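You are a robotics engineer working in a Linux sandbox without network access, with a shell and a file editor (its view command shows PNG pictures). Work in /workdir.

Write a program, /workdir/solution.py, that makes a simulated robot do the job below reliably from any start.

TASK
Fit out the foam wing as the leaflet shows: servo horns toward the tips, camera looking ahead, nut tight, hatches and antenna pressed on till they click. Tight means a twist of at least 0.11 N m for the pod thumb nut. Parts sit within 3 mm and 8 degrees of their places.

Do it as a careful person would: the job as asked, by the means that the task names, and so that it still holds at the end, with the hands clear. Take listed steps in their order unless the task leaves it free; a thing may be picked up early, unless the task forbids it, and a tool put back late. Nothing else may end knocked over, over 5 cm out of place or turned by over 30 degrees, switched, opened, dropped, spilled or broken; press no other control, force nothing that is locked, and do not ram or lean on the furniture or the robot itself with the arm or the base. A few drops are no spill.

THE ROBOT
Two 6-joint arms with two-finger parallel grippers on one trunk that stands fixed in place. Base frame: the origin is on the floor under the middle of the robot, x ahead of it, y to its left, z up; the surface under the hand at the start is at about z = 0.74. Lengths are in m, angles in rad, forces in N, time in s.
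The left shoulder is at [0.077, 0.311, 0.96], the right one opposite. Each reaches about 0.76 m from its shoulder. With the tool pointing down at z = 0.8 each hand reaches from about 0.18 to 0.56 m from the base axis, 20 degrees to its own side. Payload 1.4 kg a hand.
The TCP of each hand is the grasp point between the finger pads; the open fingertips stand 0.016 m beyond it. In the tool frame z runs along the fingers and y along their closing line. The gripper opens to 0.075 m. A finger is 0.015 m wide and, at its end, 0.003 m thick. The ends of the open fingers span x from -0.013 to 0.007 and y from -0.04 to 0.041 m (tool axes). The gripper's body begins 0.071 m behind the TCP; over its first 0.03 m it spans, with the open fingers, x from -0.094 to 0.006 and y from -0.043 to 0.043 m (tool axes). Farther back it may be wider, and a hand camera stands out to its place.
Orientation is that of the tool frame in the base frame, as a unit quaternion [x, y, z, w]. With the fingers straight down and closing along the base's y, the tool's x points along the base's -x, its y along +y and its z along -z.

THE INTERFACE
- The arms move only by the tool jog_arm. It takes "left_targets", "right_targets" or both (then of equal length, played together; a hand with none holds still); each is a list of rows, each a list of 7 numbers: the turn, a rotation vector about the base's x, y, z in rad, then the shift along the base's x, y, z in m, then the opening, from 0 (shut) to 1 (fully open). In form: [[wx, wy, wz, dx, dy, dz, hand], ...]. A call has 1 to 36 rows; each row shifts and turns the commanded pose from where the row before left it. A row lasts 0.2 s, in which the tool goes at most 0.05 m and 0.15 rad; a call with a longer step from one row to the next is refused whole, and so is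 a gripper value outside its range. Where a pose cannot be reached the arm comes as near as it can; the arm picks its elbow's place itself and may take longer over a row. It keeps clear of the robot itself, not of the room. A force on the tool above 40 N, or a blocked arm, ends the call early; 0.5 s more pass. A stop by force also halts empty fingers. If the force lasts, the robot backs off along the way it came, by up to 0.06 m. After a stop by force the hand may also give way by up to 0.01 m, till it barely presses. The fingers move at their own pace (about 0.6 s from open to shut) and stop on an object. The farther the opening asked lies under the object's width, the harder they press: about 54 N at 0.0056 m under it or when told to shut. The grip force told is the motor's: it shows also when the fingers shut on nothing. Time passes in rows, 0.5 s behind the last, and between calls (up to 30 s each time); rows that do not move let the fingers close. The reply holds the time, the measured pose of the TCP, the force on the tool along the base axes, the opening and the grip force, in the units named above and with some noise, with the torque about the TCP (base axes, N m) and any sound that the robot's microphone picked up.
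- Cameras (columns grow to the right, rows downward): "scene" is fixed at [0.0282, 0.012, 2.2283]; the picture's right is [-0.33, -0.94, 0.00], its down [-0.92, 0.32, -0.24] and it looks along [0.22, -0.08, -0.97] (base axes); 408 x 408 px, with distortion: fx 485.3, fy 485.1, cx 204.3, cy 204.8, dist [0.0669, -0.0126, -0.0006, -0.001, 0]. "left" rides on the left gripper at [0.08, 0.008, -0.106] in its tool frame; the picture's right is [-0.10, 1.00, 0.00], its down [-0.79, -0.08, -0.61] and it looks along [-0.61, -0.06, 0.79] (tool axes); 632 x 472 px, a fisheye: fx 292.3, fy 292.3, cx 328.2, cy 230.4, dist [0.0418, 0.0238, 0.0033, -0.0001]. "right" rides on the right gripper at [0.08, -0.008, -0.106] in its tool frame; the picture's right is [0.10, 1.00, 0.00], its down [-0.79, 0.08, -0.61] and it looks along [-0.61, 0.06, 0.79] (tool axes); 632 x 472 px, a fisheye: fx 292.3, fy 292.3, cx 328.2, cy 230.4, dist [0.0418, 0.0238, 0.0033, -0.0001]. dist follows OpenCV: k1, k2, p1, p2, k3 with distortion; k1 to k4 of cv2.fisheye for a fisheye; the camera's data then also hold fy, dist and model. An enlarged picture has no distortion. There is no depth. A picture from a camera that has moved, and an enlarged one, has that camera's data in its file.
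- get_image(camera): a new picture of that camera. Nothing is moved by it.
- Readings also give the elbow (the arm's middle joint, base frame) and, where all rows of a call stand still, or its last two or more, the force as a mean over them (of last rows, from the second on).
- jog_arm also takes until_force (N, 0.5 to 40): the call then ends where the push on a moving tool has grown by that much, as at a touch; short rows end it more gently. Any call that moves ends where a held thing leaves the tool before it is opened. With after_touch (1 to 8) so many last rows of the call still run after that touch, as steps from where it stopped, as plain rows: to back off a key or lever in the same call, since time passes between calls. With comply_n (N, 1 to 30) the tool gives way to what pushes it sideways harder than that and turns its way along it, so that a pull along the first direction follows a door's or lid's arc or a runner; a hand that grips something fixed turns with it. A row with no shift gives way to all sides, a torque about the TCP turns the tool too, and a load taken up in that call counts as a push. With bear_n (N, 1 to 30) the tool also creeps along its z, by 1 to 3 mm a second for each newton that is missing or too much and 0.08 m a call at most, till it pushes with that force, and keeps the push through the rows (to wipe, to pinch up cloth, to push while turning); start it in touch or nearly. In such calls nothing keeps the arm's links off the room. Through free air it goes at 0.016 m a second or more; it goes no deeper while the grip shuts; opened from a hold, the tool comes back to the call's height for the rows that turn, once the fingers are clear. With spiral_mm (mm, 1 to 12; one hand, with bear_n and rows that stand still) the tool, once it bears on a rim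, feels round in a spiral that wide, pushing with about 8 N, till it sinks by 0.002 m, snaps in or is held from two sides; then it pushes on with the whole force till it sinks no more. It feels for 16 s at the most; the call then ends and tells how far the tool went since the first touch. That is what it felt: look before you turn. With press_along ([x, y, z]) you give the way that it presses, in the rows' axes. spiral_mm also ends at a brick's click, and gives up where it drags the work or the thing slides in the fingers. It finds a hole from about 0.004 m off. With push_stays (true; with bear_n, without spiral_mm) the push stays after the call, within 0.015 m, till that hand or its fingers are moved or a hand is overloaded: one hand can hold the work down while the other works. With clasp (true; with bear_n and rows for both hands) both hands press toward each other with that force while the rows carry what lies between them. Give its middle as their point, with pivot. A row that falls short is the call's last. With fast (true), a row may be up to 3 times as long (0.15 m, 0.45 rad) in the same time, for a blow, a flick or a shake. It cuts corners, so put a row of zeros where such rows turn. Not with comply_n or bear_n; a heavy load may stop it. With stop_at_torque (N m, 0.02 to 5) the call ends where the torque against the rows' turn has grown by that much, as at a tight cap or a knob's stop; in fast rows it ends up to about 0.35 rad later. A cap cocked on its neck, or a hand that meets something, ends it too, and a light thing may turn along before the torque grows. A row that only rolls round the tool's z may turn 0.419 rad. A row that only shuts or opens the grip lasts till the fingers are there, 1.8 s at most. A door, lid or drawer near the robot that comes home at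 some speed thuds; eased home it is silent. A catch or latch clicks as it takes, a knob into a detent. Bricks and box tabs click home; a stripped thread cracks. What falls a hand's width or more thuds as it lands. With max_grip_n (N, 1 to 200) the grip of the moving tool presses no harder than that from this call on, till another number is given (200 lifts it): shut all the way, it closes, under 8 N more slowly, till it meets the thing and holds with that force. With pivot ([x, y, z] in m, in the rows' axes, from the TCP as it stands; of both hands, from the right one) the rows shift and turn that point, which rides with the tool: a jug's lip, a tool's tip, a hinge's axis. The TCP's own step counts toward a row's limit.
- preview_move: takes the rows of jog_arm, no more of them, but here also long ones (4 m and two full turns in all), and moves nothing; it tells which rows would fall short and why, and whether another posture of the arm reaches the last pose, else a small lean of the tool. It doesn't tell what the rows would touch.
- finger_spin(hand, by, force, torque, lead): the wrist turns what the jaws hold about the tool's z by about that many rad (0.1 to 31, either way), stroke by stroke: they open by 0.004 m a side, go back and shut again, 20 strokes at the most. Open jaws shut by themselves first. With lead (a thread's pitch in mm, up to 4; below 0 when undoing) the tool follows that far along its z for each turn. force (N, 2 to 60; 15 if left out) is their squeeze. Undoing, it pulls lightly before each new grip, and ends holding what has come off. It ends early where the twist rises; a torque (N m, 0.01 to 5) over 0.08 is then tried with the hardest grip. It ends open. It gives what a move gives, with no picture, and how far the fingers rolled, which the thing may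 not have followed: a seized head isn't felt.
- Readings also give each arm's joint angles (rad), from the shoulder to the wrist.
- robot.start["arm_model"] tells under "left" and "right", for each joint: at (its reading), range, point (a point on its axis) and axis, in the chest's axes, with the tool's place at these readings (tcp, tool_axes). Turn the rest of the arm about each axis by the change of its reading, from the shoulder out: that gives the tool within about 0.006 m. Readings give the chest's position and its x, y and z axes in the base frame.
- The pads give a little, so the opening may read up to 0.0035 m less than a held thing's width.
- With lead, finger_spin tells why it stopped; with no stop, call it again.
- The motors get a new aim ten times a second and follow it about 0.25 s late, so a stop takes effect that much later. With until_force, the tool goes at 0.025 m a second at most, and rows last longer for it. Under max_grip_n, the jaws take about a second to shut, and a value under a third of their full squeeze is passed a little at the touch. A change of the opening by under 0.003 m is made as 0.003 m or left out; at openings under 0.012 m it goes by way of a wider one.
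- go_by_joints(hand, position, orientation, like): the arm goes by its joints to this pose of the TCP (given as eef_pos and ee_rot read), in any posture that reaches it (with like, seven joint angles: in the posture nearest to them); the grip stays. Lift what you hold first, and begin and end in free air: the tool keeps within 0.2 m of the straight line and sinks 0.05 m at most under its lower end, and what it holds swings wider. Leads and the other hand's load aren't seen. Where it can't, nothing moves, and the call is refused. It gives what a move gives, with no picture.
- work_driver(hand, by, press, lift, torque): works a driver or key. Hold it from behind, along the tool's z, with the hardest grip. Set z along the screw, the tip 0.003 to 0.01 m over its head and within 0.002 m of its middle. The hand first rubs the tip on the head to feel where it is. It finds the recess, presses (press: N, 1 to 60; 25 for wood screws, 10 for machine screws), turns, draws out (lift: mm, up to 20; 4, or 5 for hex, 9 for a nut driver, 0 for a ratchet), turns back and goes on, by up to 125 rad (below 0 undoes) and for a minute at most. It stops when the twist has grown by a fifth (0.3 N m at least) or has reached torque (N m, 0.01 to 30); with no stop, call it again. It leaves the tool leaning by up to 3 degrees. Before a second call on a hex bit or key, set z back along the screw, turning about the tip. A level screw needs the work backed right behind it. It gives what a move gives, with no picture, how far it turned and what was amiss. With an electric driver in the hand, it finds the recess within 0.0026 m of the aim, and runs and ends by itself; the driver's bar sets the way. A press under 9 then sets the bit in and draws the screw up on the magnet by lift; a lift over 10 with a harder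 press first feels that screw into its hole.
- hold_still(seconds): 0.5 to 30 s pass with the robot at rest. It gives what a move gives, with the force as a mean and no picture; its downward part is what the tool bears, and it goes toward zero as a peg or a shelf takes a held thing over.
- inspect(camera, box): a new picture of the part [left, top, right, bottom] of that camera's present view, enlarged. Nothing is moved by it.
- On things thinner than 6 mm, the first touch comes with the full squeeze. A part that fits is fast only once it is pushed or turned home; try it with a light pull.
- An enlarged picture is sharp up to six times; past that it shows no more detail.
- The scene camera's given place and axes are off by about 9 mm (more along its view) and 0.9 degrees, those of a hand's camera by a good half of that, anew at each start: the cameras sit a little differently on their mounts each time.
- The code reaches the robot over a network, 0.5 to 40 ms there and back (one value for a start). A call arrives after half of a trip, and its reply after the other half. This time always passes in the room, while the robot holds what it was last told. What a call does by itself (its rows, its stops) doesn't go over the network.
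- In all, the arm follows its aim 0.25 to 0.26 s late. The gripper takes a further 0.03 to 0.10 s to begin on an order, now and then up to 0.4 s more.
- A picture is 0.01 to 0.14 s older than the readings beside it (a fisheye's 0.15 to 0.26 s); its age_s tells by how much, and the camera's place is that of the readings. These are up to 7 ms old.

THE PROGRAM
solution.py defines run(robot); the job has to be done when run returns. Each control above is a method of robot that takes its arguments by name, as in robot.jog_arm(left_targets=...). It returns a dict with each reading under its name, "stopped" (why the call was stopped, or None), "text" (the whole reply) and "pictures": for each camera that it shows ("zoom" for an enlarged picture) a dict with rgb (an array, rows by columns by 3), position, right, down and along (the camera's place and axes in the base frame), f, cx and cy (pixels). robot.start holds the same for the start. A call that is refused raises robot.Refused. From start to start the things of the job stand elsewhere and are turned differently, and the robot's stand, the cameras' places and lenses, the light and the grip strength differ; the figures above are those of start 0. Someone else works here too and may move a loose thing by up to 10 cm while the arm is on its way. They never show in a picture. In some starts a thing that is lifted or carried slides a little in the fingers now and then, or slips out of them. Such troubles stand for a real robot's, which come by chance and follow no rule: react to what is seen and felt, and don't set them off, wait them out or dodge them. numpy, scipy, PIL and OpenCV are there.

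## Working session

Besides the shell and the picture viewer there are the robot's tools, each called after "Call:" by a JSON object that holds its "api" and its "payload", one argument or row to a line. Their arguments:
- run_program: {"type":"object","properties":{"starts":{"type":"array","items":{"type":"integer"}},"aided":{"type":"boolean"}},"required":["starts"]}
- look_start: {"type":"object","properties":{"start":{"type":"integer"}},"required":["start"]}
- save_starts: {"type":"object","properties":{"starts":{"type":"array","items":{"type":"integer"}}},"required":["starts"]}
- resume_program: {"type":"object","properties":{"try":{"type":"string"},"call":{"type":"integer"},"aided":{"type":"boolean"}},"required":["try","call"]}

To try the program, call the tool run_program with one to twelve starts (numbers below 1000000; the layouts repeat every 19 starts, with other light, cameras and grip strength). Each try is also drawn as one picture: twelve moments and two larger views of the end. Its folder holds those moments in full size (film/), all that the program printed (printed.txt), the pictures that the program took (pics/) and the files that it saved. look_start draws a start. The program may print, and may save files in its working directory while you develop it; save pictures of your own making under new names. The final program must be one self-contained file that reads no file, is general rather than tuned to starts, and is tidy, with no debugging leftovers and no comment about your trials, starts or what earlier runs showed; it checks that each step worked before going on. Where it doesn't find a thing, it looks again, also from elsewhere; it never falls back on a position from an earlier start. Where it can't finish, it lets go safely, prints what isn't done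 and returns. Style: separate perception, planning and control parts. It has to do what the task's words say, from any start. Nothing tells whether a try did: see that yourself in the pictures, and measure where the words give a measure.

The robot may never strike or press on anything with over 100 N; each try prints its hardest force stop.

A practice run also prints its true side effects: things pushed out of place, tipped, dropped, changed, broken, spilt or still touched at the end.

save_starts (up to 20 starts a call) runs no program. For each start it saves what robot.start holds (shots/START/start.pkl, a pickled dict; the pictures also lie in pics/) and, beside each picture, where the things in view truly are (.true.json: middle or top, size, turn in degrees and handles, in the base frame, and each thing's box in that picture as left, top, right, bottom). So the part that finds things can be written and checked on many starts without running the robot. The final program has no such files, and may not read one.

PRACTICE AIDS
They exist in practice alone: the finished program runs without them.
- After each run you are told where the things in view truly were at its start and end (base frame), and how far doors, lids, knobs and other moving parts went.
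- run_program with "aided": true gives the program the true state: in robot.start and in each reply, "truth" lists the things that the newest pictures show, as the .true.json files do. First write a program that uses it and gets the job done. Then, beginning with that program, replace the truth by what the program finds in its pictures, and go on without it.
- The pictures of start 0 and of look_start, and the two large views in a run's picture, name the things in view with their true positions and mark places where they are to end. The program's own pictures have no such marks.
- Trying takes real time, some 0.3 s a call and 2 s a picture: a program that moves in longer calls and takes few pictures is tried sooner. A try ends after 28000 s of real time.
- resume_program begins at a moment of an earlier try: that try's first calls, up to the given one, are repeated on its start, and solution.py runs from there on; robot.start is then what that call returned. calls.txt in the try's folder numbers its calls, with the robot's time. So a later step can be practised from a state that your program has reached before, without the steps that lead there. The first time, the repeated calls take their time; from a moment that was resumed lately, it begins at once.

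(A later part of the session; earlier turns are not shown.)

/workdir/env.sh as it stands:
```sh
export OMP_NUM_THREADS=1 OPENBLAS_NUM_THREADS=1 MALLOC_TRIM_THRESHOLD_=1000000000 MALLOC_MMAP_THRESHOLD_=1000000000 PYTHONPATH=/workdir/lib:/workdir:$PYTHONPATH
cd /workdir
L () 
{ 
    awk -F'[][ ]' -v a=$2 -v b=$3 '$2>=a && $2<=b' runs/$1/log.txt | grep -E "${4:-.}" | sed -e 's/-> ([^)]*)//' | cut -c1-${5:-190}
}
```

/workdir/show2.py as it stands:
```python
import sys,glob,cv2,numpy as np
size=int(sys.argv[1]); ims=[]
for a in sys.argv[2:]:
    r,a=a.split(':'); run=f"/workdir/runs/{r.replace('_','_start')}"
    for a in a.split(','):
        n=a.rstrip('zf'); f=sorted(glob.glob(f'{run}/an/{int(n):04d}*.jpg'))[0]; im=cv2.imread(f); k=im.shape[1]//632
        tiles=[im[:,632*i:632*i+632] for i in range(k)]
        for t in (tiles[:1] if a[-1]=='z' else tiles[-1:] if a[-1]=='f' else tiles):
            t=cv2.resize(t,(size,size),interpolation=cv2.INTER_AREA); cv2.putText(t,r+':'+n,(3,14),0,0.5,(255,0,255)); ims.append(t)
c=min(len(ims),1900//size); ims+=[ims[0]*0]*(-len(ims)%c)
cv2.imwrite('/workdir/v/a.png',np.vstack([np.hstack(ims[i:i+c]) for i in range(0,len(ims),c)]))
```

Call:
{"api": "run_program", "payload": {
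  "starts": [0,13,8,15,1,2,5,9],
  "aided": true
}}

```text
start 0: the program ran to its end; ended at 343 s after 192 calls; force stops 0; side effects: wing tail hatch is still touched; picture: runs/027_start0/film.png
truly, at the start (base frame, m): foam wing middle [0.391, -0.112, 0.758], turned -89.0 degrees; carbon spar middle [0.407, -0.394, 0.75], turned -2.0 degrees; wing battery middle [0.314, 0.284, 0.756], turned -93.0 degrees; radio receiver middle [0.283, 0.213, 0.751], turned 99.0 degrees; autopilot module middle [0.394, 0.28, 0.752], turned -93.0 degrees; motor driver middle [0.335, 0.223, 0.751], turned -93.0 degrees; wing camera middle [0.449, 0.215, 0.757], turned -93.0 degrees; satellite receiver middle [0.391, 0.218, 0.752], turned -93.0 degrees; video transmitter middle [0.452, 0.277, 0.755], turned -93.0 degrees; servo middle [0.293, 0.171, 0.756], turned -93.0 degrees; servo middle [0.349, 0.168, 0.756], turned -93.0 degrees; wing fin middle [0.424, 0.167, 0.783], turned -93.0 degrees; wing fin middle [0.505, 0.162, 0.783], turned -93.0 degrees; motor pod middle [0.505, 0.244, 0.759], turned -93.0 degrees; nose hatch middle [0.335, -0.452, 0.753], turned -92.0 degrees; tail hatch middle [0.462, -0.457, 0.752], turned -92.0 degrees
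truly, at the end (base frame, m): foam wing middle [0.391, -0.113, 0.758], turned -89.0 degrees; carbon spar middle [0.407, -0.394, 0.75], turned -2.0 degrees; wing battery middle [0.314, 0.284, 0.756], turned -93.0 degrees; radio receiver middle [0.283, 0.213, 0.751], turned 99.0 degrees; autopilot module middle [0.394, 0.28, 0.752], turned -93.0 degrees; motor driver middle [0.335, 0.223, 0.751], turned -93.0 degrees; wing camera middle [0.449, 0.215, 0.757], turned -93.0 degrees; satellite receiver middle [0.391, 0.218, 0.752], turned -93.0 degrees; video transmitter middle [0.452, 0.277, 0.755], turned -93.0 degrees; servo middle [0.293, 0.171, 0.756], turned -93.0 degrees; servo middle [0.349, 0.168, 0.756], turned -93.0 degrees; wing fin middle [0.424, 0.167, 0.783], turned -93.0 degrees; wing fin middle [0.505, 0.162, 0.783], turned -93.0 degrees; motor pod middle [0.519, -0.111, 0.782], turned -88.0 degrees; nose hatch middle [0.335, -0.452, 0.753], turned -92.0 degrees; tail hatch middle [0.27, -0.511, 0.946], turned -134.0 degrees
NOT DONE ['thumb nut', 'tail hatch']

start 13: the program ran to its end; ended at 279 s after 177 calls; force stops 1, the hardest at 40 N; side effects: none; picture: runs/027_start13/film.png
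truly, at the start (base frame, m): foam wing middle [0.342, -0.071, 0.758], turned -92.0 degrees; carbon spar middle [0.37, -0.376, 0.75], turned -10.0 degrees; wing battery middle [0.259, 0.317, 0.756], turned -91.0 degrees; radio receiver middle [0.239, 0.257, 0.751], turned -91.0 degrees; autopilot module middle [0.339, 0.316, 0.752], turned -91.0 degrees; motor driver middle [0.283, 0.256, 0.751], turned -91.0 degrees; wing camera middle [0.396, 0.253, 0.757], turned -91.0 degrees; satellite receiver middle [0.339, 0.254, 0.752], turned -91.0 degrees; video transmitter middle [0.397, 0.315, 0.755], turned -91.0 degrees; servo middle [0.242, 0.203, 0.756], turned -91.0 degrees; servo middle [0.296, 0.192, 0.756], turned 67.0 degrees; wing fin middle [0.373, 0.203, 0.783], turned -91.0 degrees; wing fin middle [0.455, 0.202, 0.783], turned -91.0 degrees; motor pod middle [0.451, 0.284, 0.759], turned -91.0 degrees; nose hatch middle [0.29, -0.423, 0.753], turned -100.0 degrees; tail hatch middle [0.416, -0.446, 0.752], turned -100.0 degrees
truly, at the end (base frame, m): foam wing middle [0.54, -0.092, 0.758], turned 76.0 degrees; carbon spar middle [0.37, -0.376, 0.75], turned -10.0 degrees; wing battery middle [0.259, 0.317, 0.756], turned -91.0 degrees; radio receiver middle [0.238, 0.257, 0.751], turned -91.0 degrees; autopilot module middle [0.339, 0.316, 0.752], turned -91.0 degrees; motor driver middle [0.282, 0.256, 0.751], turned -91.0 degrees; wing camera middle [0.396, 0.253, 0.757], turned -91.0 degrees; satellite receiver middle [0.338, 0.254, 0.752], turned -91.0 degrees; video transmitter middle [0.397, 0.315, 0.755], turned -91.0 degrees; servo middle [0.242, 0.203, 0.756], turned -91.0 degrees; servo middle [0.296, 0.192, 0.756], turned 67.0 degrees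; wing fin middle [0.373, 0.203, 0.783], turned -91.0 degrees; wing fin middle [0.455, 0.202, 0.783], turned -91.0 degrees; motor pod middle [0.416, -0.061, 0.782], turned 77.0 degrees; nose hatch middle [0.29, -0.423, 0.753], turned -100.0 degrees; tail hatch middle [0.485, -0.078, 0.776], turned -105.0 degrees
NOT DONE ['thumb nut']

start 8: the program ran to its end; ended at 217 s after 111 calls; force stops 0; side effects: wing fin is still touched; wing body does not stay where it was left; picture: runs/027_start8/film.png
truly, at the start (base frame, m): foam wing middle [0.471, -0.03, 0.758], turned -90.0 degrees; carbon spar middle [0.462, -0.336, 0.75], turned 0.0 degrees; wing battery middle [0.386, 0.406, 0.756], turned -102.0 degrees; radio receiver middle [0.354, 0.351, 0.751], turned -102.0 degrees; autopilot module middle [0.469, 0.374, 0.752], turned -52.0 degrees; motor driver middle [0.396, 0.342, 0.751], turned -102.0 degrees; satellite receiver middle [0.451, 0.328, 0.752], turned -102.0 degrees; video transmitter middle [0.521, 0.376, 0.755], turned -102.0 degrees; servo middle [0.346, 0.298, 0.756], turned -102.0 degrees; servo middle [0.385, 0.287, 0.756], turned 40.0 degrees; wing fin middle [0.474, 0.272, 0.783], turned -102.0 degrees; wing fin middle [0.554, 0.254, 0.783], turned -102.0 degrees; motor pod middle [0.567, 0.335, 0.759], turned -102.0 degrees; nose hatch middle [0.391, -0.396, 0.753], turned -90.0 degrees; tail hatch middle [0.551, -0.456, 0.752], turned -71.0 degrees; pod thumb nut middle [0.324, -0.329, 0.75], turned 31.0 degrees
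truly, at the end (base frame, m): foam wing middle [0.547, -0.005, 1.007], turned 38.0 degrees; carbon spar middle [0.462, -0.336, 0.75], turned 0.0 degrees; wing battery middle [0.386, 0.406, 0.756], turned -102.0 degrees; radio receiver middle [0.354, 0.351, 0.751], turned -102.0 degrees; autopilot module middle [0.469, 0.374, 0.752], turned -52.0 degrees; motor driver middle [0.396, 0.342, 0.751], turned -102.0 degrees; wing camera middle [0.507, 0.316, 0.757], turned -102.0 degrees; satellite receiver middle [0.451, 0.328, 0.752], turned -102.0 degrees; video transmitter middle [0.521, 0.376, 0.755], turned -102.0 degrees; servo middle [0.346, 0.298, 0.756], turned -102.0 degrees; servo middle [0.385, 0.287, 0.756], turned 40.0 degrees; wing fin middle [0.346, -0.08, 0.942], turned 45.0 degrees; wing fin middle [0.554, 0.254, 0.783], turned -102.0 degrees; motor pod middle [0.567, 0.335, 0.759], turned -102.0 degrees; nose hatch middle [0.391, -0.396, 0.753], turned -90.0 degrees; tail hatch middle [0.551, -0.456, 0.752], turned -71.0 degrees
CRASH                ~~~~~~~~~~~^^
  File "/workdir/lib/core.py", line 2766, in recover
    self.set_down(part)
    ~~~~~~~~~~~~~^^^^^^
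  File "/workdir/lib/core.py", line 2478, in set_down
    raise Trouble(f"there is no way to set the {part.name} down")
core.Trouble: there is no way to set the fin down

start 15: the program ran to its end; ended at 291 s after 170 calls; force stops 0; side effects: none; picture: runs/027_start15/film.png
truly, at the start (base frame, m): foam wing middle [0.447, 0.011, 0.758], turned -90.0 degrees; carbon spar middle [0.452, -0.252, 0.75], turned 0.0 degrees; wing battery middle [0.35, 0.411, 0.756], turned -78.0 degrees; radio receiver middle [0.343, 0.348, 0.751], turned -78.0 degrees; autopilot module middle [0.429, 0.427, 0.752], turned -78.0 degrees; motor driver middle [0.512, 0.277, 0.747], turned 175.0 degrees; wing camera middle [0.498, 0.379, 0.757], turned -78.0 degrees; satellite receiver middle [0.442, 0.367, 0.752], turned -78.0 degrees; video transmitter middle [0.485, 0.44, 0.755], turned -78.0 degrees; servo middle [0.358, 0.296, 0.756], turned -78.0 degrees; servo middle [0.413, 0.308, 0.756], turned -78.0 degrees; wing fin middle [0.486, 0.325, 0.783], turned -78.0 degrees; wing fin middle [0.566, 0.342, 0.783], turned -78.0 degrees; motor pod middle [0.544, 0.421, 0.759], turned -78.0 degrees; nose hatch middle [0.382, -0.312, 0.753], turned -90.0 degrees; tail hatch middle [0.512, -0.352, 0.752], turned 127.0 degrees
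truly, at the end (base frame, m): foam wing middle [0.352, 0.028, 0.758], turned -90.0 degrees; carbon spar middle [0.452, -0.252, 0.75], turned 0.0 degrees; wing battery middle [0.35, 0.411, 0.756], turned -78.0 degrees; radio receiver middle [0.343, 0.348, 0.751], turned -78.0 degrees; autopilot module middle [0.429, 0.427, 0.752], turned -78.0 degrees; motor driver middle [0.512, 0.277, 0.747], turned 175.0 degrees; wing camera middle [0.223, 0.028, 0.772], turned -89.0 degrees; satellite receiver middle [0.442, 0.367, 0.752], turned -78.0 degrees; video transmitter middle [0.485, 0.44, 0.755], turned -78.0 degrees; servo middle [0.358, 0.296, 0.756], turned -78.0 degrees; servo middle [0.413, 0.308, 0.756], turned -78.0 degrees; wing fin middle [0.435, -0.176, 0.782], turned -90.0 degrees; wing fin middle [0.437, 0.231, 0.782], turned -90.0 degrees; motor pod middle [0.544, 0.421, 0.759], turned -78.0 degrees; nose hatch middle [0.382, -0.312, 0.753], turned -90.0 degrees; tail hatch middle [0.512, -0.352, 0.752], turned 127.0 degrees
NOT DONE []

start 1: the program ran to its end; ended at 251 s after 131 calls; force stops 0; side effects: none; picture: runs/027_start1/film.png
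truly, at the start (base frame, m): foam wing middle [0.381, -0.07, 0.758], turned -89.0 degrees; carbon spar middle [0.389, -0.355, 0.75], turned -3.0 degrees; wing battery middle [0.304, 0.315, 0.756], turned -88.0 degrees; radio receiver middle [0.287, 0.255, 0.751], turned -88.0 degrees; autopilot module middle [0.384, 0.319, 0.752], turned -88.0 degrees; motor driver middle [0.331, 0.256, 0.751], turned -88.0 degrees; wing camera middle [0.431, 0.266, 0.757], turned -174.0 degrees; satellite receiver middle [0.387, 0.257, 0.752], turned -88.0 degrees; video transmitter middle [0.442, 0.321, 0.755], turned -88.0 degrees; servo middle [0.293, 0.201, 0.756], turned -88.0 degrees; servo middle [0.349, 0.203, 0.756], turned -88.0 degrees; wing fin middle [0.424, 0.208, 0.783], turned -88.0 degrees; wing fin middle [0.506, 0.212, 0.783], turned -88.0 degrees; motor pod middle [0.498, 0.293, 0.759], turned -88.0 degrees; nose hatch middle [0.38, -0.42, 0.753], turned 83.0 degrees; tail hatch middle [0.489, -0.462, 0.752], turned -18.0 degrees
truly, at the end (base frame, m): foam wing middle [0.383, -0.067, 0.758], turned -89.0 degrees; carbon spar middle [0.389, -0.355, 0.75], turned -3.0 degrees; wing battery middle [0.304, 0.315, 0.756], turned -88.0 degrees; radio receiver middle [0.287, 0.255, 0.751], turned -88.0 degrees; autopilot module middle [0.384, 0.319, 0.752], turned -88.0 degrees; motor driver middle [0.331, 0.256, 0.751], turned -88.0 degrees; wing camera middle [0.431, 0.266, 0.757], turned -174.0 degrees; satellite receiver middle [0.387, 0.257, 0.752], turned -88.0 degrees; video transmitter middle [0.371, -0.14, 0.764], turned -89.0 degrees; servo middle [0.293, 0.201, 0.756], turned -88.0 degrees; servo middle [0.349, 0.203, 0.756], turned -88.0 degrees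; wing fin middle [0.424, 0.208, 0.783], turned -88.0 degrees; wing fin middle [0.506, 0.212, 0.783], turned -88.0 degrees; motor pod middle [0.498, 0.293, 0.759], turned -88.0 degrees; nose hatch middle [0.334, -0.068, 0.777], turned 91.0 degrees; tail hatch middle [0.489, -0.462, 0.752], turned -18.0 degrees
CRASH                          ~~~~~~^^
  File "/workdir/lib/core.py", line 2260, in park
    self.travel(goal)
    ~~~~~~~~~~~^^^^^^
  File "/workdir/lib/core.py", line 2253, in travel
    raise Trouble(f"there is no free way for the {self.hand} arm")
core.Trouble: there is no free way for the right arm

start 2: the program ran to its end; ended at 414 s after 251 calls; force stops 0; side effects: none; picture: runs/027_start2/film.png
truly, at the start (base frame, m): foam wing middle [0.433, -0.173, 0.758], turned -85.0 degrees; carbon spar middle [0.452, -0.452, 0.75], turned 0.0 degrees; wing battery middle [0.356, 0.22, 0.756], turned -90.0 degrees; radio receiver middle [0.336, 0.16, 0.751], turned -90.0 degrees; autopilot module middle [0.436, 0.22, 0.752], turned -90.0 degrees; motor driver middle [0.38, 0.16, 0.751], turned -90.0 degrees; wing camera middle [0.483, 0.162, 0.757], turned 176.0 degrees; satellite receiver middle [0.421, 0.169, 0.752], turned 163.0 degrees; video transmitter middle [0.494, 0.22, 0.755], turned -90.0 degrees; servo middle [0.34, 0.106, 0.756], turned -90.0 degrees; servo middle [0.396, 0.106, 0.756], turned -90.0 degrees; wing fin middle [0.471, 0.108, 0.783], turned -90.0 degrees; wing fin middle [0.553, 0.108, 0.783], turned -90.0 degrees; motor pod middle [0.548, 0.19, 0.759], turned -90.0 degrees; nose hatch middle [0.382, -0.512, 0.753], turned -90.0 degrees; tail hatch middle [0.492, -0.512, 0.752], turned 68.0 degrees
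truly, at the end (base frame, m): foam wing middle [0.383, -0.168, 0.758], turned -90.0 degrees; carbon spar middle [0.452, -0.452, 0.75], turned 0.0 degrees; wing battery middle [0.356, 0.22, 0.756], turned -90.0 degrees; radio receiver middle [0.336, 0.16, 0.751], turned -90.0 degrees; autopilot module middle [0.436, 0.22, 0.752], turned -90.0 degrees; motor driver middle [0.38, 0.16, 0.751], turned -90.0 degrees; wing camera middle [0.254, -0.167, 0.772], turned -90.0 degrees; satellite receiver middle [0.421, 0.169, 0.752], turned 163.0 degrees; video transmitter middle [0.37, -0.239, 0.764], turned 90.0 degrees; servo middle [0.34, 0.106, 0.756], turned -90.0 degrees; servo middle [0.396, 0.106, 0.756], turned -90.0 degrees; wing fin middle [0.471, 0.108, 0.783], turned -90.0 degrees; wing fin middle [0.553, 0.108, 0.783], turned -90.0 degrees; motor pod middle [0.548, 0.19, 0.759], turned -90.0 degrees; nose hatch middle [0.334, -0.167, 0.777], turned -90.0 degrees; tail hatch middle [0.492, -0.512, 0.752], turned 68.0 degrees
NOT DONE []

start 5: the program ran to its end; ended at 467 s after 284 calls; force stops 1, the hardest at 40 N; side effects: none; picture: runs/027_start5/film.png
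truly, at the start (base frame, m): foam wing middle [0.418, -0.121, 0.758], turned -92.0 degrees; carbon spar middle [0.41, -0.392, 0.75], turned 0.0 degrees; wing battery middle [0.321, 0.281, 0.756], turned 79.0 degrees; radio receiver middle [0.291, 0.188, 0.751], turned 20.0 degrees; autopilot module middle [0.386, 0.27, 0.752], turned -90.0 degrees; motor driver middle [0.33, 0.21, 0.751], turned -90.0 degrees; wing camera middle [0.444, 0.208, 0.757], turned -90.0 degrees; satellite receiver middle [0.386, 0.208, 0.752], turned -90.0 degrees; video transmitter middle [0.347, 0.147, 0.755], turned -89.0 degrees; servo middle [0.279, 0.15, 0.756], turned -1.0 degrees; servo middle [0.236, 0.323, 0.752], turned -125.0 degrees; wing fin middle [0.421, 0.158, 0.783], turned -90.0 degrees; wing fin middle [0.503, 0.158, 0.783], turned -90.0 degrees; motor pod middle [0.498, 0.24, 0.759], turned -90.0 degrees; nose hatch middle [0.34, -0.452, 0.753], turned -90.0 degrees; tail hatch middle [0.468, -0.453, 0.752], turned -90.0 degrees
truly, at the end (base frame, m): foam wing middle [0.383, -0.124, 0.758], turned -91.0 degrees; carbon spar middle [0.41, -0.392, 0.75], turned 0.0 degrees; wing battery middle [0.321, 0.281, 0.756], turned 79.0 degrees; radio receiver middle [0.291, 0.188, 0.751], turned 20.0 degrees; autopilot module middle [0.386, 0.27, 0.752], turned -90.0 degrees; motor driver middle [0.33, 0.21, 0.751], turned -90.0 degrees; wing camera middle [0.254, -0.122, 0.772], turned -91.0 degrees; satellite receiver middle [0.386, 0.208, 0.752], turned -90.0 degrees; video transmitter middle [0.37, -0.195, 0.764], turned -91.0 degrees; servo middle [0.279, 0.15, 0.756], turned -1.0 degrees; servo middle [0.236, 0.323, 0.752], turned -125.0 degrees; wing fin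 middle [0.421, 0.158, 0.783], turned -90.0 degrees; wing fin middle [0.503, 0.158, 0.783], turned -90.0 degrees; motor pod middle [0.498, 0.24, 0.759], turned -90.0 degrees; nose hatch middle [0.334, -0.123, 0.777], turned -91.0 degrees; tail hatch middle [0.468, -0.453, 0.752], turned -90.0 degrees
NOT DONE []

start 9: the program ran to its end; ended at 454 s after 271 calls; force stops 0; side effects: none; picture: runs/027_start9/film.png
truly, at the start (base frame, m): foam wing middle [0.404, -0.122, 0.758], turned -89.0 degrees; carbon spar middle [0.383, -0.405, 0.75], turned 8.0 degrees; wing battery middle [0.306, 0.276, 0.756], turned -92.0 degrees; radio receiver middle [0.285, 0.217, 0.751], turned -92.0 degrees; autopilot module middle [0.386, 0.274, 0.752], turned -92.0 degrees; motor driver middle [0.329, 0.216, 0.751], turned -92.0 degrees; wing camera middle [0.442, 0.211, 0.757], turned -92.0 degrees; satellite receiver middle [0.385, 0.212, 0.752], turned -92.0 degrees; video transmitter middle [0.444, 0.273, 0.755], turned -92.0 degrees; servo middle [0.287, 0.163, 0.756], turned -92.0 degrees; servo middle [0.343, 0.161, 0.756], turned -92.0 degrees; wing fin middle [0.418, 0.161, 0.783], turned -92.0 degrees; wing fin middle [0.5, 0.159, 0.783], turned -92.0 degrees; motor pod middle [0.497, 0.241, 0.759], turned -92.0 degrees; nose hatch middle [0.322, -0.474, 0.753], turned -82.0 degrees; tail hatch middle [0.499, -0.48, 0.752], turned 175.0 degrees
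truly, at the end (base frame, m): foam wing middle [0.406, -0.118, 0.758], turned -88.0 degrees; carbon spar middle [0.383, -0.405, 0.75], turned 8.0 degrees; wing battery middle [0.306, 0.276, 0.756], turned -92.0 degrees; radio receiver middle [0.285, 0.217, 0.751], turned -92.0 degrees; autopilot module middle [0.386, 0.274, 0.752], turned -92.0 degrees; motor driver middle [0.329, 0.216, 0.751], turned -92.0 degrees; wing camera middle [0.277, -0.122, 0.772], turned -88.0 degrees; satellite receiver middle [0.385, 0.212, 0.752], turned -92.0 degrees; video transmitter middle [0.395, -0.19, 0.764], turned -88.0 degrees; servo middle [0.287, 0.163, 0.756], turned -92.0 degrees; servo middle [0.343, 0.161, 0.756], turned -92.0 degrees; wing fin middle [0.418, 0.161, 0.783], turned -92.0 degrees; wing fin middle [0.5, 0.159, 0.783], turned -92.0 degrees; motor pod middle [0.497, 0.241, 0.759], turned -92.0 degrees; nose hatch middle [0.357, -0.12, 0.776], turned -88.0 degrees; tail hatch middle [0.499, -0.48, 0.752], turned 175.0 degrees
NOT DONE []
```

```bash
cd /workdir; source env.sh; for s in 0 13 8 1; do echo "## $s"; grep -E "NOTE|SEAT|=====|heard|plan " runs/027_start$s/log.txt | sed -e 's/-> ([^)]*)//' -e 's/ mem .*//' | cut -c1-150 | uniq -f2 | head -34; done
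```

```text
## 0
[16 32s] ===== motor pod real 109s cpu 25s
[16 32s] plan 9.2s motor pod table 3.1 left tilt 15 head -3 open 31 short 0.0 > left tilt 15 head 45 open 26 short 0.0 tip (30.5 0.0 13.6) w 21.8
[36 73s] plan 0.3s motor pod motor pod 0.3 right tilt 15 head 45 open 31 short 0.0 > right tilt 15 head 1 open 26 short 0.0 tip (30.5 0.0 13.6) w 21.8
[64 109s] SEAT motor pod True out 0.0 0.79 (0.7 0.0 -0.5 | -0.3 -0.3 0.4) TRUE (130.0 0.8 42.0) yaw 1 tilt 0 z [27, 57]
[64 109s] ===== thumb nut real 252s cpu 52s
[64 109s] plan 7.9s thumb nut thumb nut 0.7 right tilt 15 head -153 open 27 short 0.0 > right tilt 15 head 1 open 22 short 0.0 tip (-0.5 0.0 5.6) w 17
[76 132s] ===== over thumb nut real 297s cpu 58s
[91 149s] SEAT thumb nut True out 4.4 0.56 (0.0 -0.0 4.4 | 0.1 0.0 0.0) not in truth
[92 157s] NOTE thumb nut: there is no way to hold the wing
[96 160s] SEAT thumb nut True out 4.4 0.56 (-0.1 -0.0 4.3 | -0.1 -0.1 0.0) not in truth
[97 163s] NOTE thumb nut: there is no way to hold the wing
[101 166s] SEAT thumb nut True out 4.4 0.55 (-0.1 -0.0 4.4 | -0.1 -0.0 0.0) not in truth
[102 169s] NOTE thumb nut: there is no way to hold the wing
[104 169s] SEAT thumb nut True out 4.4 0.52 (-0.0 -0.0 4.4 | -0.1 0.0 0.0) not in truth
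[105 172s] NOTE thumb nut: there is no way to hold the wing
[109 174s] SEAT thumb nut True out 4.3 0.56 (-0.1 -0.0 4.2 | -0.1 -0.0 0.0) not in truth
[110 178s] NOTE thumb nut: there is no way to hold the wing
[114 181s] SEAT thumb nut True out 4.2 0.56 (-0.1 -0.0 4.2 | -0.1 -0.0 0.0) not in truth
[115 184s] NOTE thumb nut: there is no way to hold the wing
[117 184s] SEAT thumb nut True out 4.4 0.52 (-0.0 -0.1 4.4 | -0.1 0.0 0.0) not in truth
[118 187s] NOTE thumb nut: there is no way to hold the wing
[122 189s] SEAT thumb nut True out 4.3 0.56 (-0.1 -0.0 4.3 | -0.1 -0.1 0.0) not in truth
[123 193s] NOTE thumb nut: there is no way to hold the wing
[123 193s] ===== tail hatch real 436s cpu 80s
[123 193s] plan 0.6s tail hatch tail hatch 0.8 right tilt 0 head -3 open 63 short 0.0 > right tilt 0 head 1 open 58 short 0.0 tip (-1.0 0.0 6.2) w 54.
[135 208s] ===== over tail hatch real 469s cpu 84s
[150 223s] SEAT tail hatch True out 0.9 0.76 (0.0 -0.3 0.7 | 0.1 0.2 0.5) TRUE (58.0 0.0 36.0) yaw 1 tilt 0 z [28, 44]
[161 236s] SEAT tail hatch False out 0.9 0.76 (0.0 -0.3 0.7 | 0.1 0.2 0.5) TRUE (60.0 -0.0 42.0) yaw 27 tilt 1 z [33, 51]
[164 242s] SEAT tail hatch False out 0.9 0.76 (0.0 -0.3 0.7 | 0.1 0.2 0.5) TRUE (71.0 -3.2 113.0) yaw -73 tilt 2 z [104, 123]
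[167 251s] SEAT tail hatch False out 0.9 0.76 (0.0 -0.3 0.7 | 0.1 0.2 0.5) TRUE (44.0 -0.7 110.0) yaw 125 tilt 2 z [101, 119]
[167 251s] NOTE tail hatch: the tail hatch is not in its place
[191 322s] plan 2.2s tail hatch table inf
[191 322s] NOTE tail hatch: there is no way to bring the tail hatch to its place
[191 322s] plan 2.1s tail hatch table inf
## 13
[16 30s] ===== motor pod real 105s cpu 27s
[16 30s] plan 2.0s motor pod motor pod 0.8 left tilt 30 head -1 open 31 short 0.0 > left tilt 30 head -3 open 26 short 0.0 tip (32.6 0.0 7.4) w 21.8
[42 71s] SEAT motor pod True out -0.2 0.78 (0.6 0.1 -0.8 | -0.1 -0.5 0.0) TRUE (129.1 0.4 42.0) yaw 0 tilt 0 z [27, 57]
[42 71s] ===== thumb nut real 178s cpu 39s
[42 71s] plan 2.5s thumb nut thumb nut 0.7 right tilt 15 head 56 open 27 short 0.0 > right tilt 15 head -2 open 22 short 0.0 tip (-0.5 0.0 5.6) w 17.7
[55 94s] ===== over thumb nut real 217s cpu 45s
[70 120s] ===== over thumb nut real 313s cpu 62s
[85 149s] SEAT thumb nut True out 4.4 0.50 (-0.1 -0.0 4.4 | 0.0 -0.1 0.0) not in truth
[86 157s] NOTE thumb nut: there is no way to hold the wing
[90 159s] SEAT thumb nut True out 4.2 0.60 (0.1 0.0 4.2 | 0.0 0.1 0.0) not in truth
[91 163s] NOTE thumb nut: there is no way to hold the wing
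[95 166s] SEAT thumb nut True out 4.2 0.60 (0.1 0.0 4.2 | 0.0 0.1 0.0) not in truth
[96 169s] NOTE thumb nut: there is no way to hold the wing
[100 172s] SEAT thumb nut True out 4.2 0.60 (0.1 0.0 4.2 | 0.0 0.1 0.0) not in truth
[101 175s] NOTE thumb nut: there is no way to hold the wing
[105 178s] SEAT thumb nut True out 4.2 0.60 (0.1 0.0 4.2 | 0.0 0.1 0.0) not in truth
[106 181s] NOTE thumb nut: there is no way to hold the wing
[110 184s] SEAT thumb nut True out 4.2 0.61 (0.1 0.0 4.2 | 0.0 0.1 0.0) not in truth
[111 187s] NOTE thumb nut: there is no way to hold the wing
[115 190s] SEAT thumb nut True out 4.2 0.60 (0.1 0.1 4.2 | 0.0 0.1 0.0) not in truth
[116 194s] NOTE thumb nut: there is no way to hold the wing
[120 197s] SEAT thumb nut True out 4.2 0.60 (0.1 0.1 4.2 | 0.0 0.1 0.0) not in truth
[121 200s] NOTE thumb nut: there is no way to hold the wing
[121 200s] ===== tail hatch real 496s cpu 90s
[123 203s] plan 1.3s tail hatch tail hatch 0.7 right tilt 0 head -10 open 63 short 0.0 > right tilt 0 head -15 open 58 short 0.0 tip (-1.0 0.0 4.8) w 
[134 219s] ===== over tail hatch real 536s cpu 97s
[149 236s] SEAT tail hatch True out 3.1 0.76 (-1.0 0.1 1.5 | 0.6 2.5 0.1) TRUE (59.7 -0.0 36.0) yaw -180 tilt 0 z [28, 44]
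[152 243s] SEAT tail hatch True out -0.4 0.77 (1.5 -1.0 -2.0 | 1.6 -1.6 1.2) TRUE (59.7 -0.0 36.0) yaw -180 tilt 0 z [28, 44]
[163 258s] SEAT tail hatch True out -0.3 0.67 (-1.1 -0.7 -1.2 | 1.6 -0.2 -0.1) TRUE (58.8 -0.3 36.0) yaw -180 tilt 0 z [28, 44]
[174 271s] SEAT tail hatch True out 1.1 0.69 (-1.1 -1.5 -0.8 | -2.3 -1.6 1.0) TRUE (58.8 -0.3 37.0) yaw -179 tilt 2 z [27, 46]
[174 271s] ===== end real 662s cpu 111s
## 8
[23 49s] ===== right fin real 132s cpu 35s
[33 64s] plan 6.2s right fin table inf
[33 64s] plan 2.7s right fin table inf
[33 64s] NOTE right fin: there is no way to bring the fin to its place
[46 84s] plan 2.9s right fin table inf
[46 84s] plan 3.1s right fin table inf
[46 84s] NOTE right fin: there is no way to bring the fin to its place
[59 111s] plan 5.3s right fin left fin 8.9 left tilt 15 head -11 open 13 short 0.0 > left tilt 15 head 1 open 12 short 0.0 tip (18.9 0.0 61.4) w 4.0
[59 111s] plan 4.8s right fin left fin 8.9 left tilt 15 head -11 open 13 short 0.0 > left tilt 15 head 1 open 12 short 0.0 tip (18.9 0.0 61.4) w 4.0
[91 163s] plan 0.1s right fin right fin 3.7 right tilt 60 head -0 open 13 short 0.0 > right tilt 60 head -0 open 12 short 0.0 tip (22.9 0.0 48.8) w 4.
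[91 163s] plan 3.1s right fin table inf
[94 168s] SEAT left fin True out -2.5 0.78 (-0.4 -0.7 -2.8 | -3.9 0.3 -0.2) TRUE (86.0 203.1 42.0) yaw 0 tilt 4 z [3, 81]
[111 217s] NOTE right fin: the right arm did not arrive: it fell short
[111 217s] NOTE right fin: there is no way to set the fin down
[111 217s] ===== left fin real 508s cpu 104s
[111 217s] NOTE left fin: there is no way to set the fin down
[111 217s] ===== camera real 521s cpu 112s
[111 217s] NOTE camera: there is no way to set the fin down
[111 217s] ===== end real 529s cpu 119s
## 1
[16 32s] ===== video transmitter real 99s cpu 25s
[16 32s] plan 7.9s video transmitter video transmitter 2.4 left tilt 30 head -86 open 37 short 0.0 > left tilt 30 head -89 open 32 short 8.8 tip (0.0 
[40 78s] SEAT video transmitter True out -0.0 0.55 (0.3 -0.1 -0.2 | -0.5 0.2 0.1) TRUE (-11.2 -70.8 24.0) yaw 0 tilt 0 z [13, 35]
[40 78s] ===== nose hatch real 183s cpu 41s
[40 78s] plan 1.0s nose hatch nose hatch 0.2 right tilt 0 head -6 open 63 short 0.0 > right tilt 0 head 1 open 58 short 0.0 tip (-1.0 0.0 5.8) w 54.0
[53 100s] ===== over nose hatch real 218s cpu 45s
[62 110s] R 8r (0.0 0.0 0.0)  F (-2.9 -2.8 22.6) w53.0  rel (-0.2 0.4 -2.6 | 0.1 0.3 0.1) {'bear_n': 30} heard: snap
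[66 113s] SEAT nose hatch True out -0.2 0.80 (0.2 -0.0 -0.3 | -0.1 0.1 -0.1) TRUE (-47.0 0.9 37.0) yaw -180 tilt 0 z [27, 46]
[66 113s] ===== antenna real 249s cpu 48s
[68 118s] plan 80.2s antenna table 11.9 right tilt 12 head -19 open 54 short 0.0 > right tilt 12 head -12 open 49 short 0.0 tip (-2.2 1.0 22.5) w 45.0
[88 173s] plan 4.5s antenna table 5.0 right tilt 40 head 80 open 27 short 0.0 > right tilt 45 head -45 open 22 short 0.0 tip (-1.8 0.0 36.3) w 17.6
[107 208s] plan 0.2s antenna antenna 0.3 right tilt 0 head 150 open 27 short 0.0 > right tilt 0 head 2 open 22 short 0.0 tip (-1.0 0.0 27.2) w 17.6
[118 228s] ===== over antenna real 516s cpu 125s
[127 247s] R 8r (0.0 0.0 0.0)  F (-1.4 0.5 23.0) w16.0  rel (0.8 -0.2 0.6 | 0.1 -0.2 0.2) {'bear_n': 30} heard: snap
[131 250s] SEAT antenna True out -0.2 0.40 (-0.2 -0.1 -0.3 | -0.3 0.5 -0.0) not in truth
[131 250s] ===== camera real 571s cpu 135s
[131 250s] plan 13.6s camera table 4.1 left tilt 0 head 96 open 32 short 0.0 > left tilt 0 head -158 open 27 short 0.0 tip (3.5 0.0 9.8) w 23.0
[131 250s] NOTE camera: there is no free way for the right arm
[131 250s] plan 18.6s camera table 4.1 left tilt 0 head 96 open 32 short 0.0 > left tilt 0 head -158 open 27 short 0.0 tip (3.5 0.0 9.8) w 23.0
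[131 250s] NOTE camera: there is no free way for the right arm
[131 250s] plan 16.4s camera table 4.1 left tilt 0 head 96 open 32 short 0.0 > left tilt 0 head -158 open 27 short 0.0 tip (3.5 0.0 9.8) w 23.0
[131 250s] NOTE camera: there is no free way for the right arm
[131 250s] plan 14.2s camera table 4.1 left tilt 0 head 96 open 32 short 0.0 > left tilt 0 head -158 open 27 short 0.0 tip (3.5 0.0 9.8) w 23.0
[131 250s] NOTE camera: there is no free way for the right arm
[131 250s] plan 14.1s camera table 4.1 left tilt 0 head 96 open 32 short 0.0 > left tilt 0 head -158 open 27 short 0.0 tip (3.5 0.0 9.8) w 23.0
[131 250s] NOTE camera: there is no free way for the right arm
[131 250s] plan 13.0s camera table 4.1 left tilt 0 head 96 open 32 short 0.0 > left tilt 0 head -158 open 27 short 0.0 tip (3.5 0.0 9.8) w 23.0
[131 250s] NOTE camera: there is no free way for the right arm
[131 250s] plan 14.1s camera table 4.1 left tilt 0 head 96 open 32 short 0.0 > left tilt 0 head -158 open 27 short 0.0 tip (3.5 0.0 9.8) w 23.0
[131 250s] NOTE camera: there is no free way for the right arm
[131 250s] plan 15.2s camera table 4.1 left tilt 0 head 96 open 32 short 0.0 > left tilt 0 head -158 open 27 short 0.0 tip (3.5 0.0 9.8) w 23.0
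[131 250s] NOTE camera: there is no free way for the right arm
[131 250s] ===== end real 691s cpu 225s
```

```bash
cd /workdir; source env.sh; L 027_start0 141 162 . 200; echo; L 027_start13 140 174 'bear|SEAT|stop' 220
```

```text
[141 213s] look R wing (-0.1 0.4 -0.0 | -0.0 -0.0 0.1) load 0.73 (0.1 -0.1 -0.2 | -0.1 0.2 -0.1) rel (-1.3 0.5 8.2 | 0.0 0.3 0.1) TRUE (57.0 1.0 44.0) yaw 0 tilt 1 z [36, 53]
[142 216s] R 3r (1.3 -0.4 -1.7)  F (-0.9 -0.9 0.4) w53.1  rel (0.2 -0.2 6.9 | 0.0 0.2 0.1)  
[143 217s] R 3r (-0.2 0.3 -3.9)  F (-0.5 0.3 0.1) w53.1  rel (0.7 0.3 5.0 | 0.0 0.1 0.1)  
[144 219s] R 8r (0.0 0.0 0.0)  F (-1.8 -0.9 14.9) w53.1  rel (1.3 0.9 -2.4 | 0.6 0.2 0.1) {'bear_n': 30} 
[146 219s] look R wing (0.0 -0.6 2.1 | 0.1 0.0 -0.0) load 0.74 (-0.1 -0.0 -0.2 | 0.1 0.3 0.1) rel (1.3 0.3 -0.2 | 0.6 0.6 0.0) TRUE (59.0 0.0 36.0) yaw 0 tilt 1 z [27, 44]
[147 221s] R 1r (0.0 0.0 0.0)  F (-0.3 -0.6 13.6) w57.9    
[148 223s] R 4r (-0.3 -0.7 45.3)  F (-0.7 0.3 0.4) w58.2    
[150 223s] look R wing (0.1 0.4 -2.4 | -0.0 -0.0 0.0)
[150 223s] SEAT tail hatch True out 0.9 0.76 (0.0 -0.3 0.7 | 0.1 0.2 0.5) TRUE (58.0 0.0 36.0) yaw 1 tilt 0 z [28, 44]
[151 227s] R 8r (4.5 3.1 41.7)  F (0.2 0.0 -0.9) w53.1    
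[153 227s] look R wing (0.2 1.7 0.7 | 0.0 0.0 -0.4)
[154 230s] R 5r (-2.8 -1.1 -23.8)  F (-2.1 -0.6 -0.6) w53.1    
[155 231s] R 1r (1.3 -0.2 -4.4)  F (0.2 -0.1 0.1) w53.1    
[156 232s] R 1r (0.4 1.0 -3.3)  F (-0.6 0.2 -0.6) w53.1    
[157 234s] R 8r (0.0 0.0 0.0)  F (-2.4 -1.9 15.3) w53.1   {'bear_n': 30} 
[158 235s] R 4r (-0.3 -0.1 45.2)  F (0.8 1.0 -0.8) w53.1    
[159 236s] R 1r (0.0 0.0 0.0)  F (0.4 0.6 0.2) w53.1    
[161 236s] look R wing (-0.8 -0.1 -0.8 | -0.0 0.0 0.0)
[161 236s] SEAT tail hatch False out 0.9 0.76 (0.0 -0.3 0.7 | 0.1 0.2 0.5) TRUE (60.0 -0.0 42.0) yaw 27 tilt 1 z [33, 51]
[162 242s] R 13r (5.0 -0.4 69.0)  F (0.3 0.0 0.4) w53.1    

[143 232s] R 8r (0.0 0.0 0.0)  F (-0.5 -0.8 14.0) w53.1  rel (-1.2 -2.5 -4.3 | -0.4 -0.4 0.4) {'bear_n': 30} 
[146 234s] R 1r (0.0 0.0 0.0)  F (1.3 1.8 1.7) w61.9    stops so far: 1, the hardest at 40 N stopped in row 1 (right hand): the force on the tool passed its limit at 40 N (the readings are from after the stop); the comma
[147 236s] R 4r (-0.5 -0.7 45.1)  F (0.6 0.5 0.1) w58.0    stops so far: 1, the hardest at 40 N
[149 236s] SEAT tail hatch True out 3.1 0.76 (-1.0 0.1 1.5 | 0.6 2.5 0.1) TRUE (59.7 -0.0 36.0) yaw -180 tilt 0 z [28, 44]
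[150 243s] R 18r (-16.0 -1.4 35.9)  F (2.0 0.6 -0.7) w58.0    stops so far: 1, the hardest at 40 N
[152 243s] SEAT tail hatch True out -0.4 0.77 (1.5 -1.0 -2.0 | 1.6 -1.6 1.2) TRUE (59.7 -0.0 36.0) yaw -180 tilt 0 z [28, 44]
[153 249s] R 13r (5.1 4.0 -35.7)  F (1.4 0.4 -1.0) w0.0    stops so far: 1, the hardest at 40 N
[156 252s] R 5r (2.4 -2.6 -20.2)  F (-0.6 0.7 -0.2) w0.0    stops so far: 1, the hardest at 40 N
[157 253s] R 2r (1.2 0.2 -5.0)  F (0.4 0.4 2.5) w0.0    stops so far: 1, the hardest at 40 N
[158 254s] R 1r (-1.4 0.3 -4.5)  F (0.5 -0.2 3.9) w0.0    stops so far: 1, the hardest at 40 N
[159 256s] R 8r (0.0 0.0 0.0)  F (-4.6 -3.8 17.6) w0.0   {'bear_n': 30} stops so far: 1, the hardest at 40 N
[160 257s] R 4r (-0.4 -0.2 45.2)  F (-1.4 -0.8 0.2) w0.0    stops so far: 1, the hardest at 40 N
[161 258s] R 1r (0.0 0.0 0.0)  F (-0.2 -0.5 2.5) w44.5    stops so far: 1, the hardest at 40 N
[163 258s] SEAT tail hatch True out -0.3 0.67 (-1.1 -0.7 -1.2 | 1.6 -0.2 -0.1) TRUE (58.8 -0.3 36.0) yaw -180 tilt 0 z [28, 44]
[164 262s] R 1r (-8.4 -4.9 21.9)  F (-0.8 0.8 0.2) w0.0    stops so far: 1, the hardest at 40 N
[167 264s] R 2r (3.8 2.3 -3.4)  F (0.5 0.0 -0.4) w0.0    stops so far: 1, the hardest at 40 N
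[168 265s] R 2r (-2.2 -0.9 -8.6)  F (-0.8 -0.3 0.6) w0.0    stops so far: 1, the hardest at 40 N
[169 266s] R 2r (-0.4 0.5 -7.1)  F (0.3 -0.6 1.8) w0.0    stops so far: 1, the hardest at 40 N
[170 268s] R 8r (0.0 0.0 0.0)  F (-5.1 -2.4 16.8) w0.0   {'bear_n': 30} stops so far: 1, the hardest at 40 N
[171 270s] R 4r (-0.4 -0.2 45.2)  F (0.4 -0.5 0.0) w0.0    stops so far: 1, the hardest at 40 N
[172 271s] R 1r (0.0 0.0 0.0)  F (-0.4 -0.6 1.6) w44.5    stops so far: 1, the hardest at 40 N
[174 271s] SEAT tail hatch True out 1.1 0.69 (-1.1 -1.5 -0.8 | -2.3 -1.6 1.0) TRUE (58.8 -0.3 37.0) yaw -179 tilt 2 z [27, 46]
```

```bash
cd /workdir; source env.sh; python3 show2.py 500 027_0:150z,153z,161z,161f 027_13:149z,174z >/dev/null; echo ok
```

```text
ok
```

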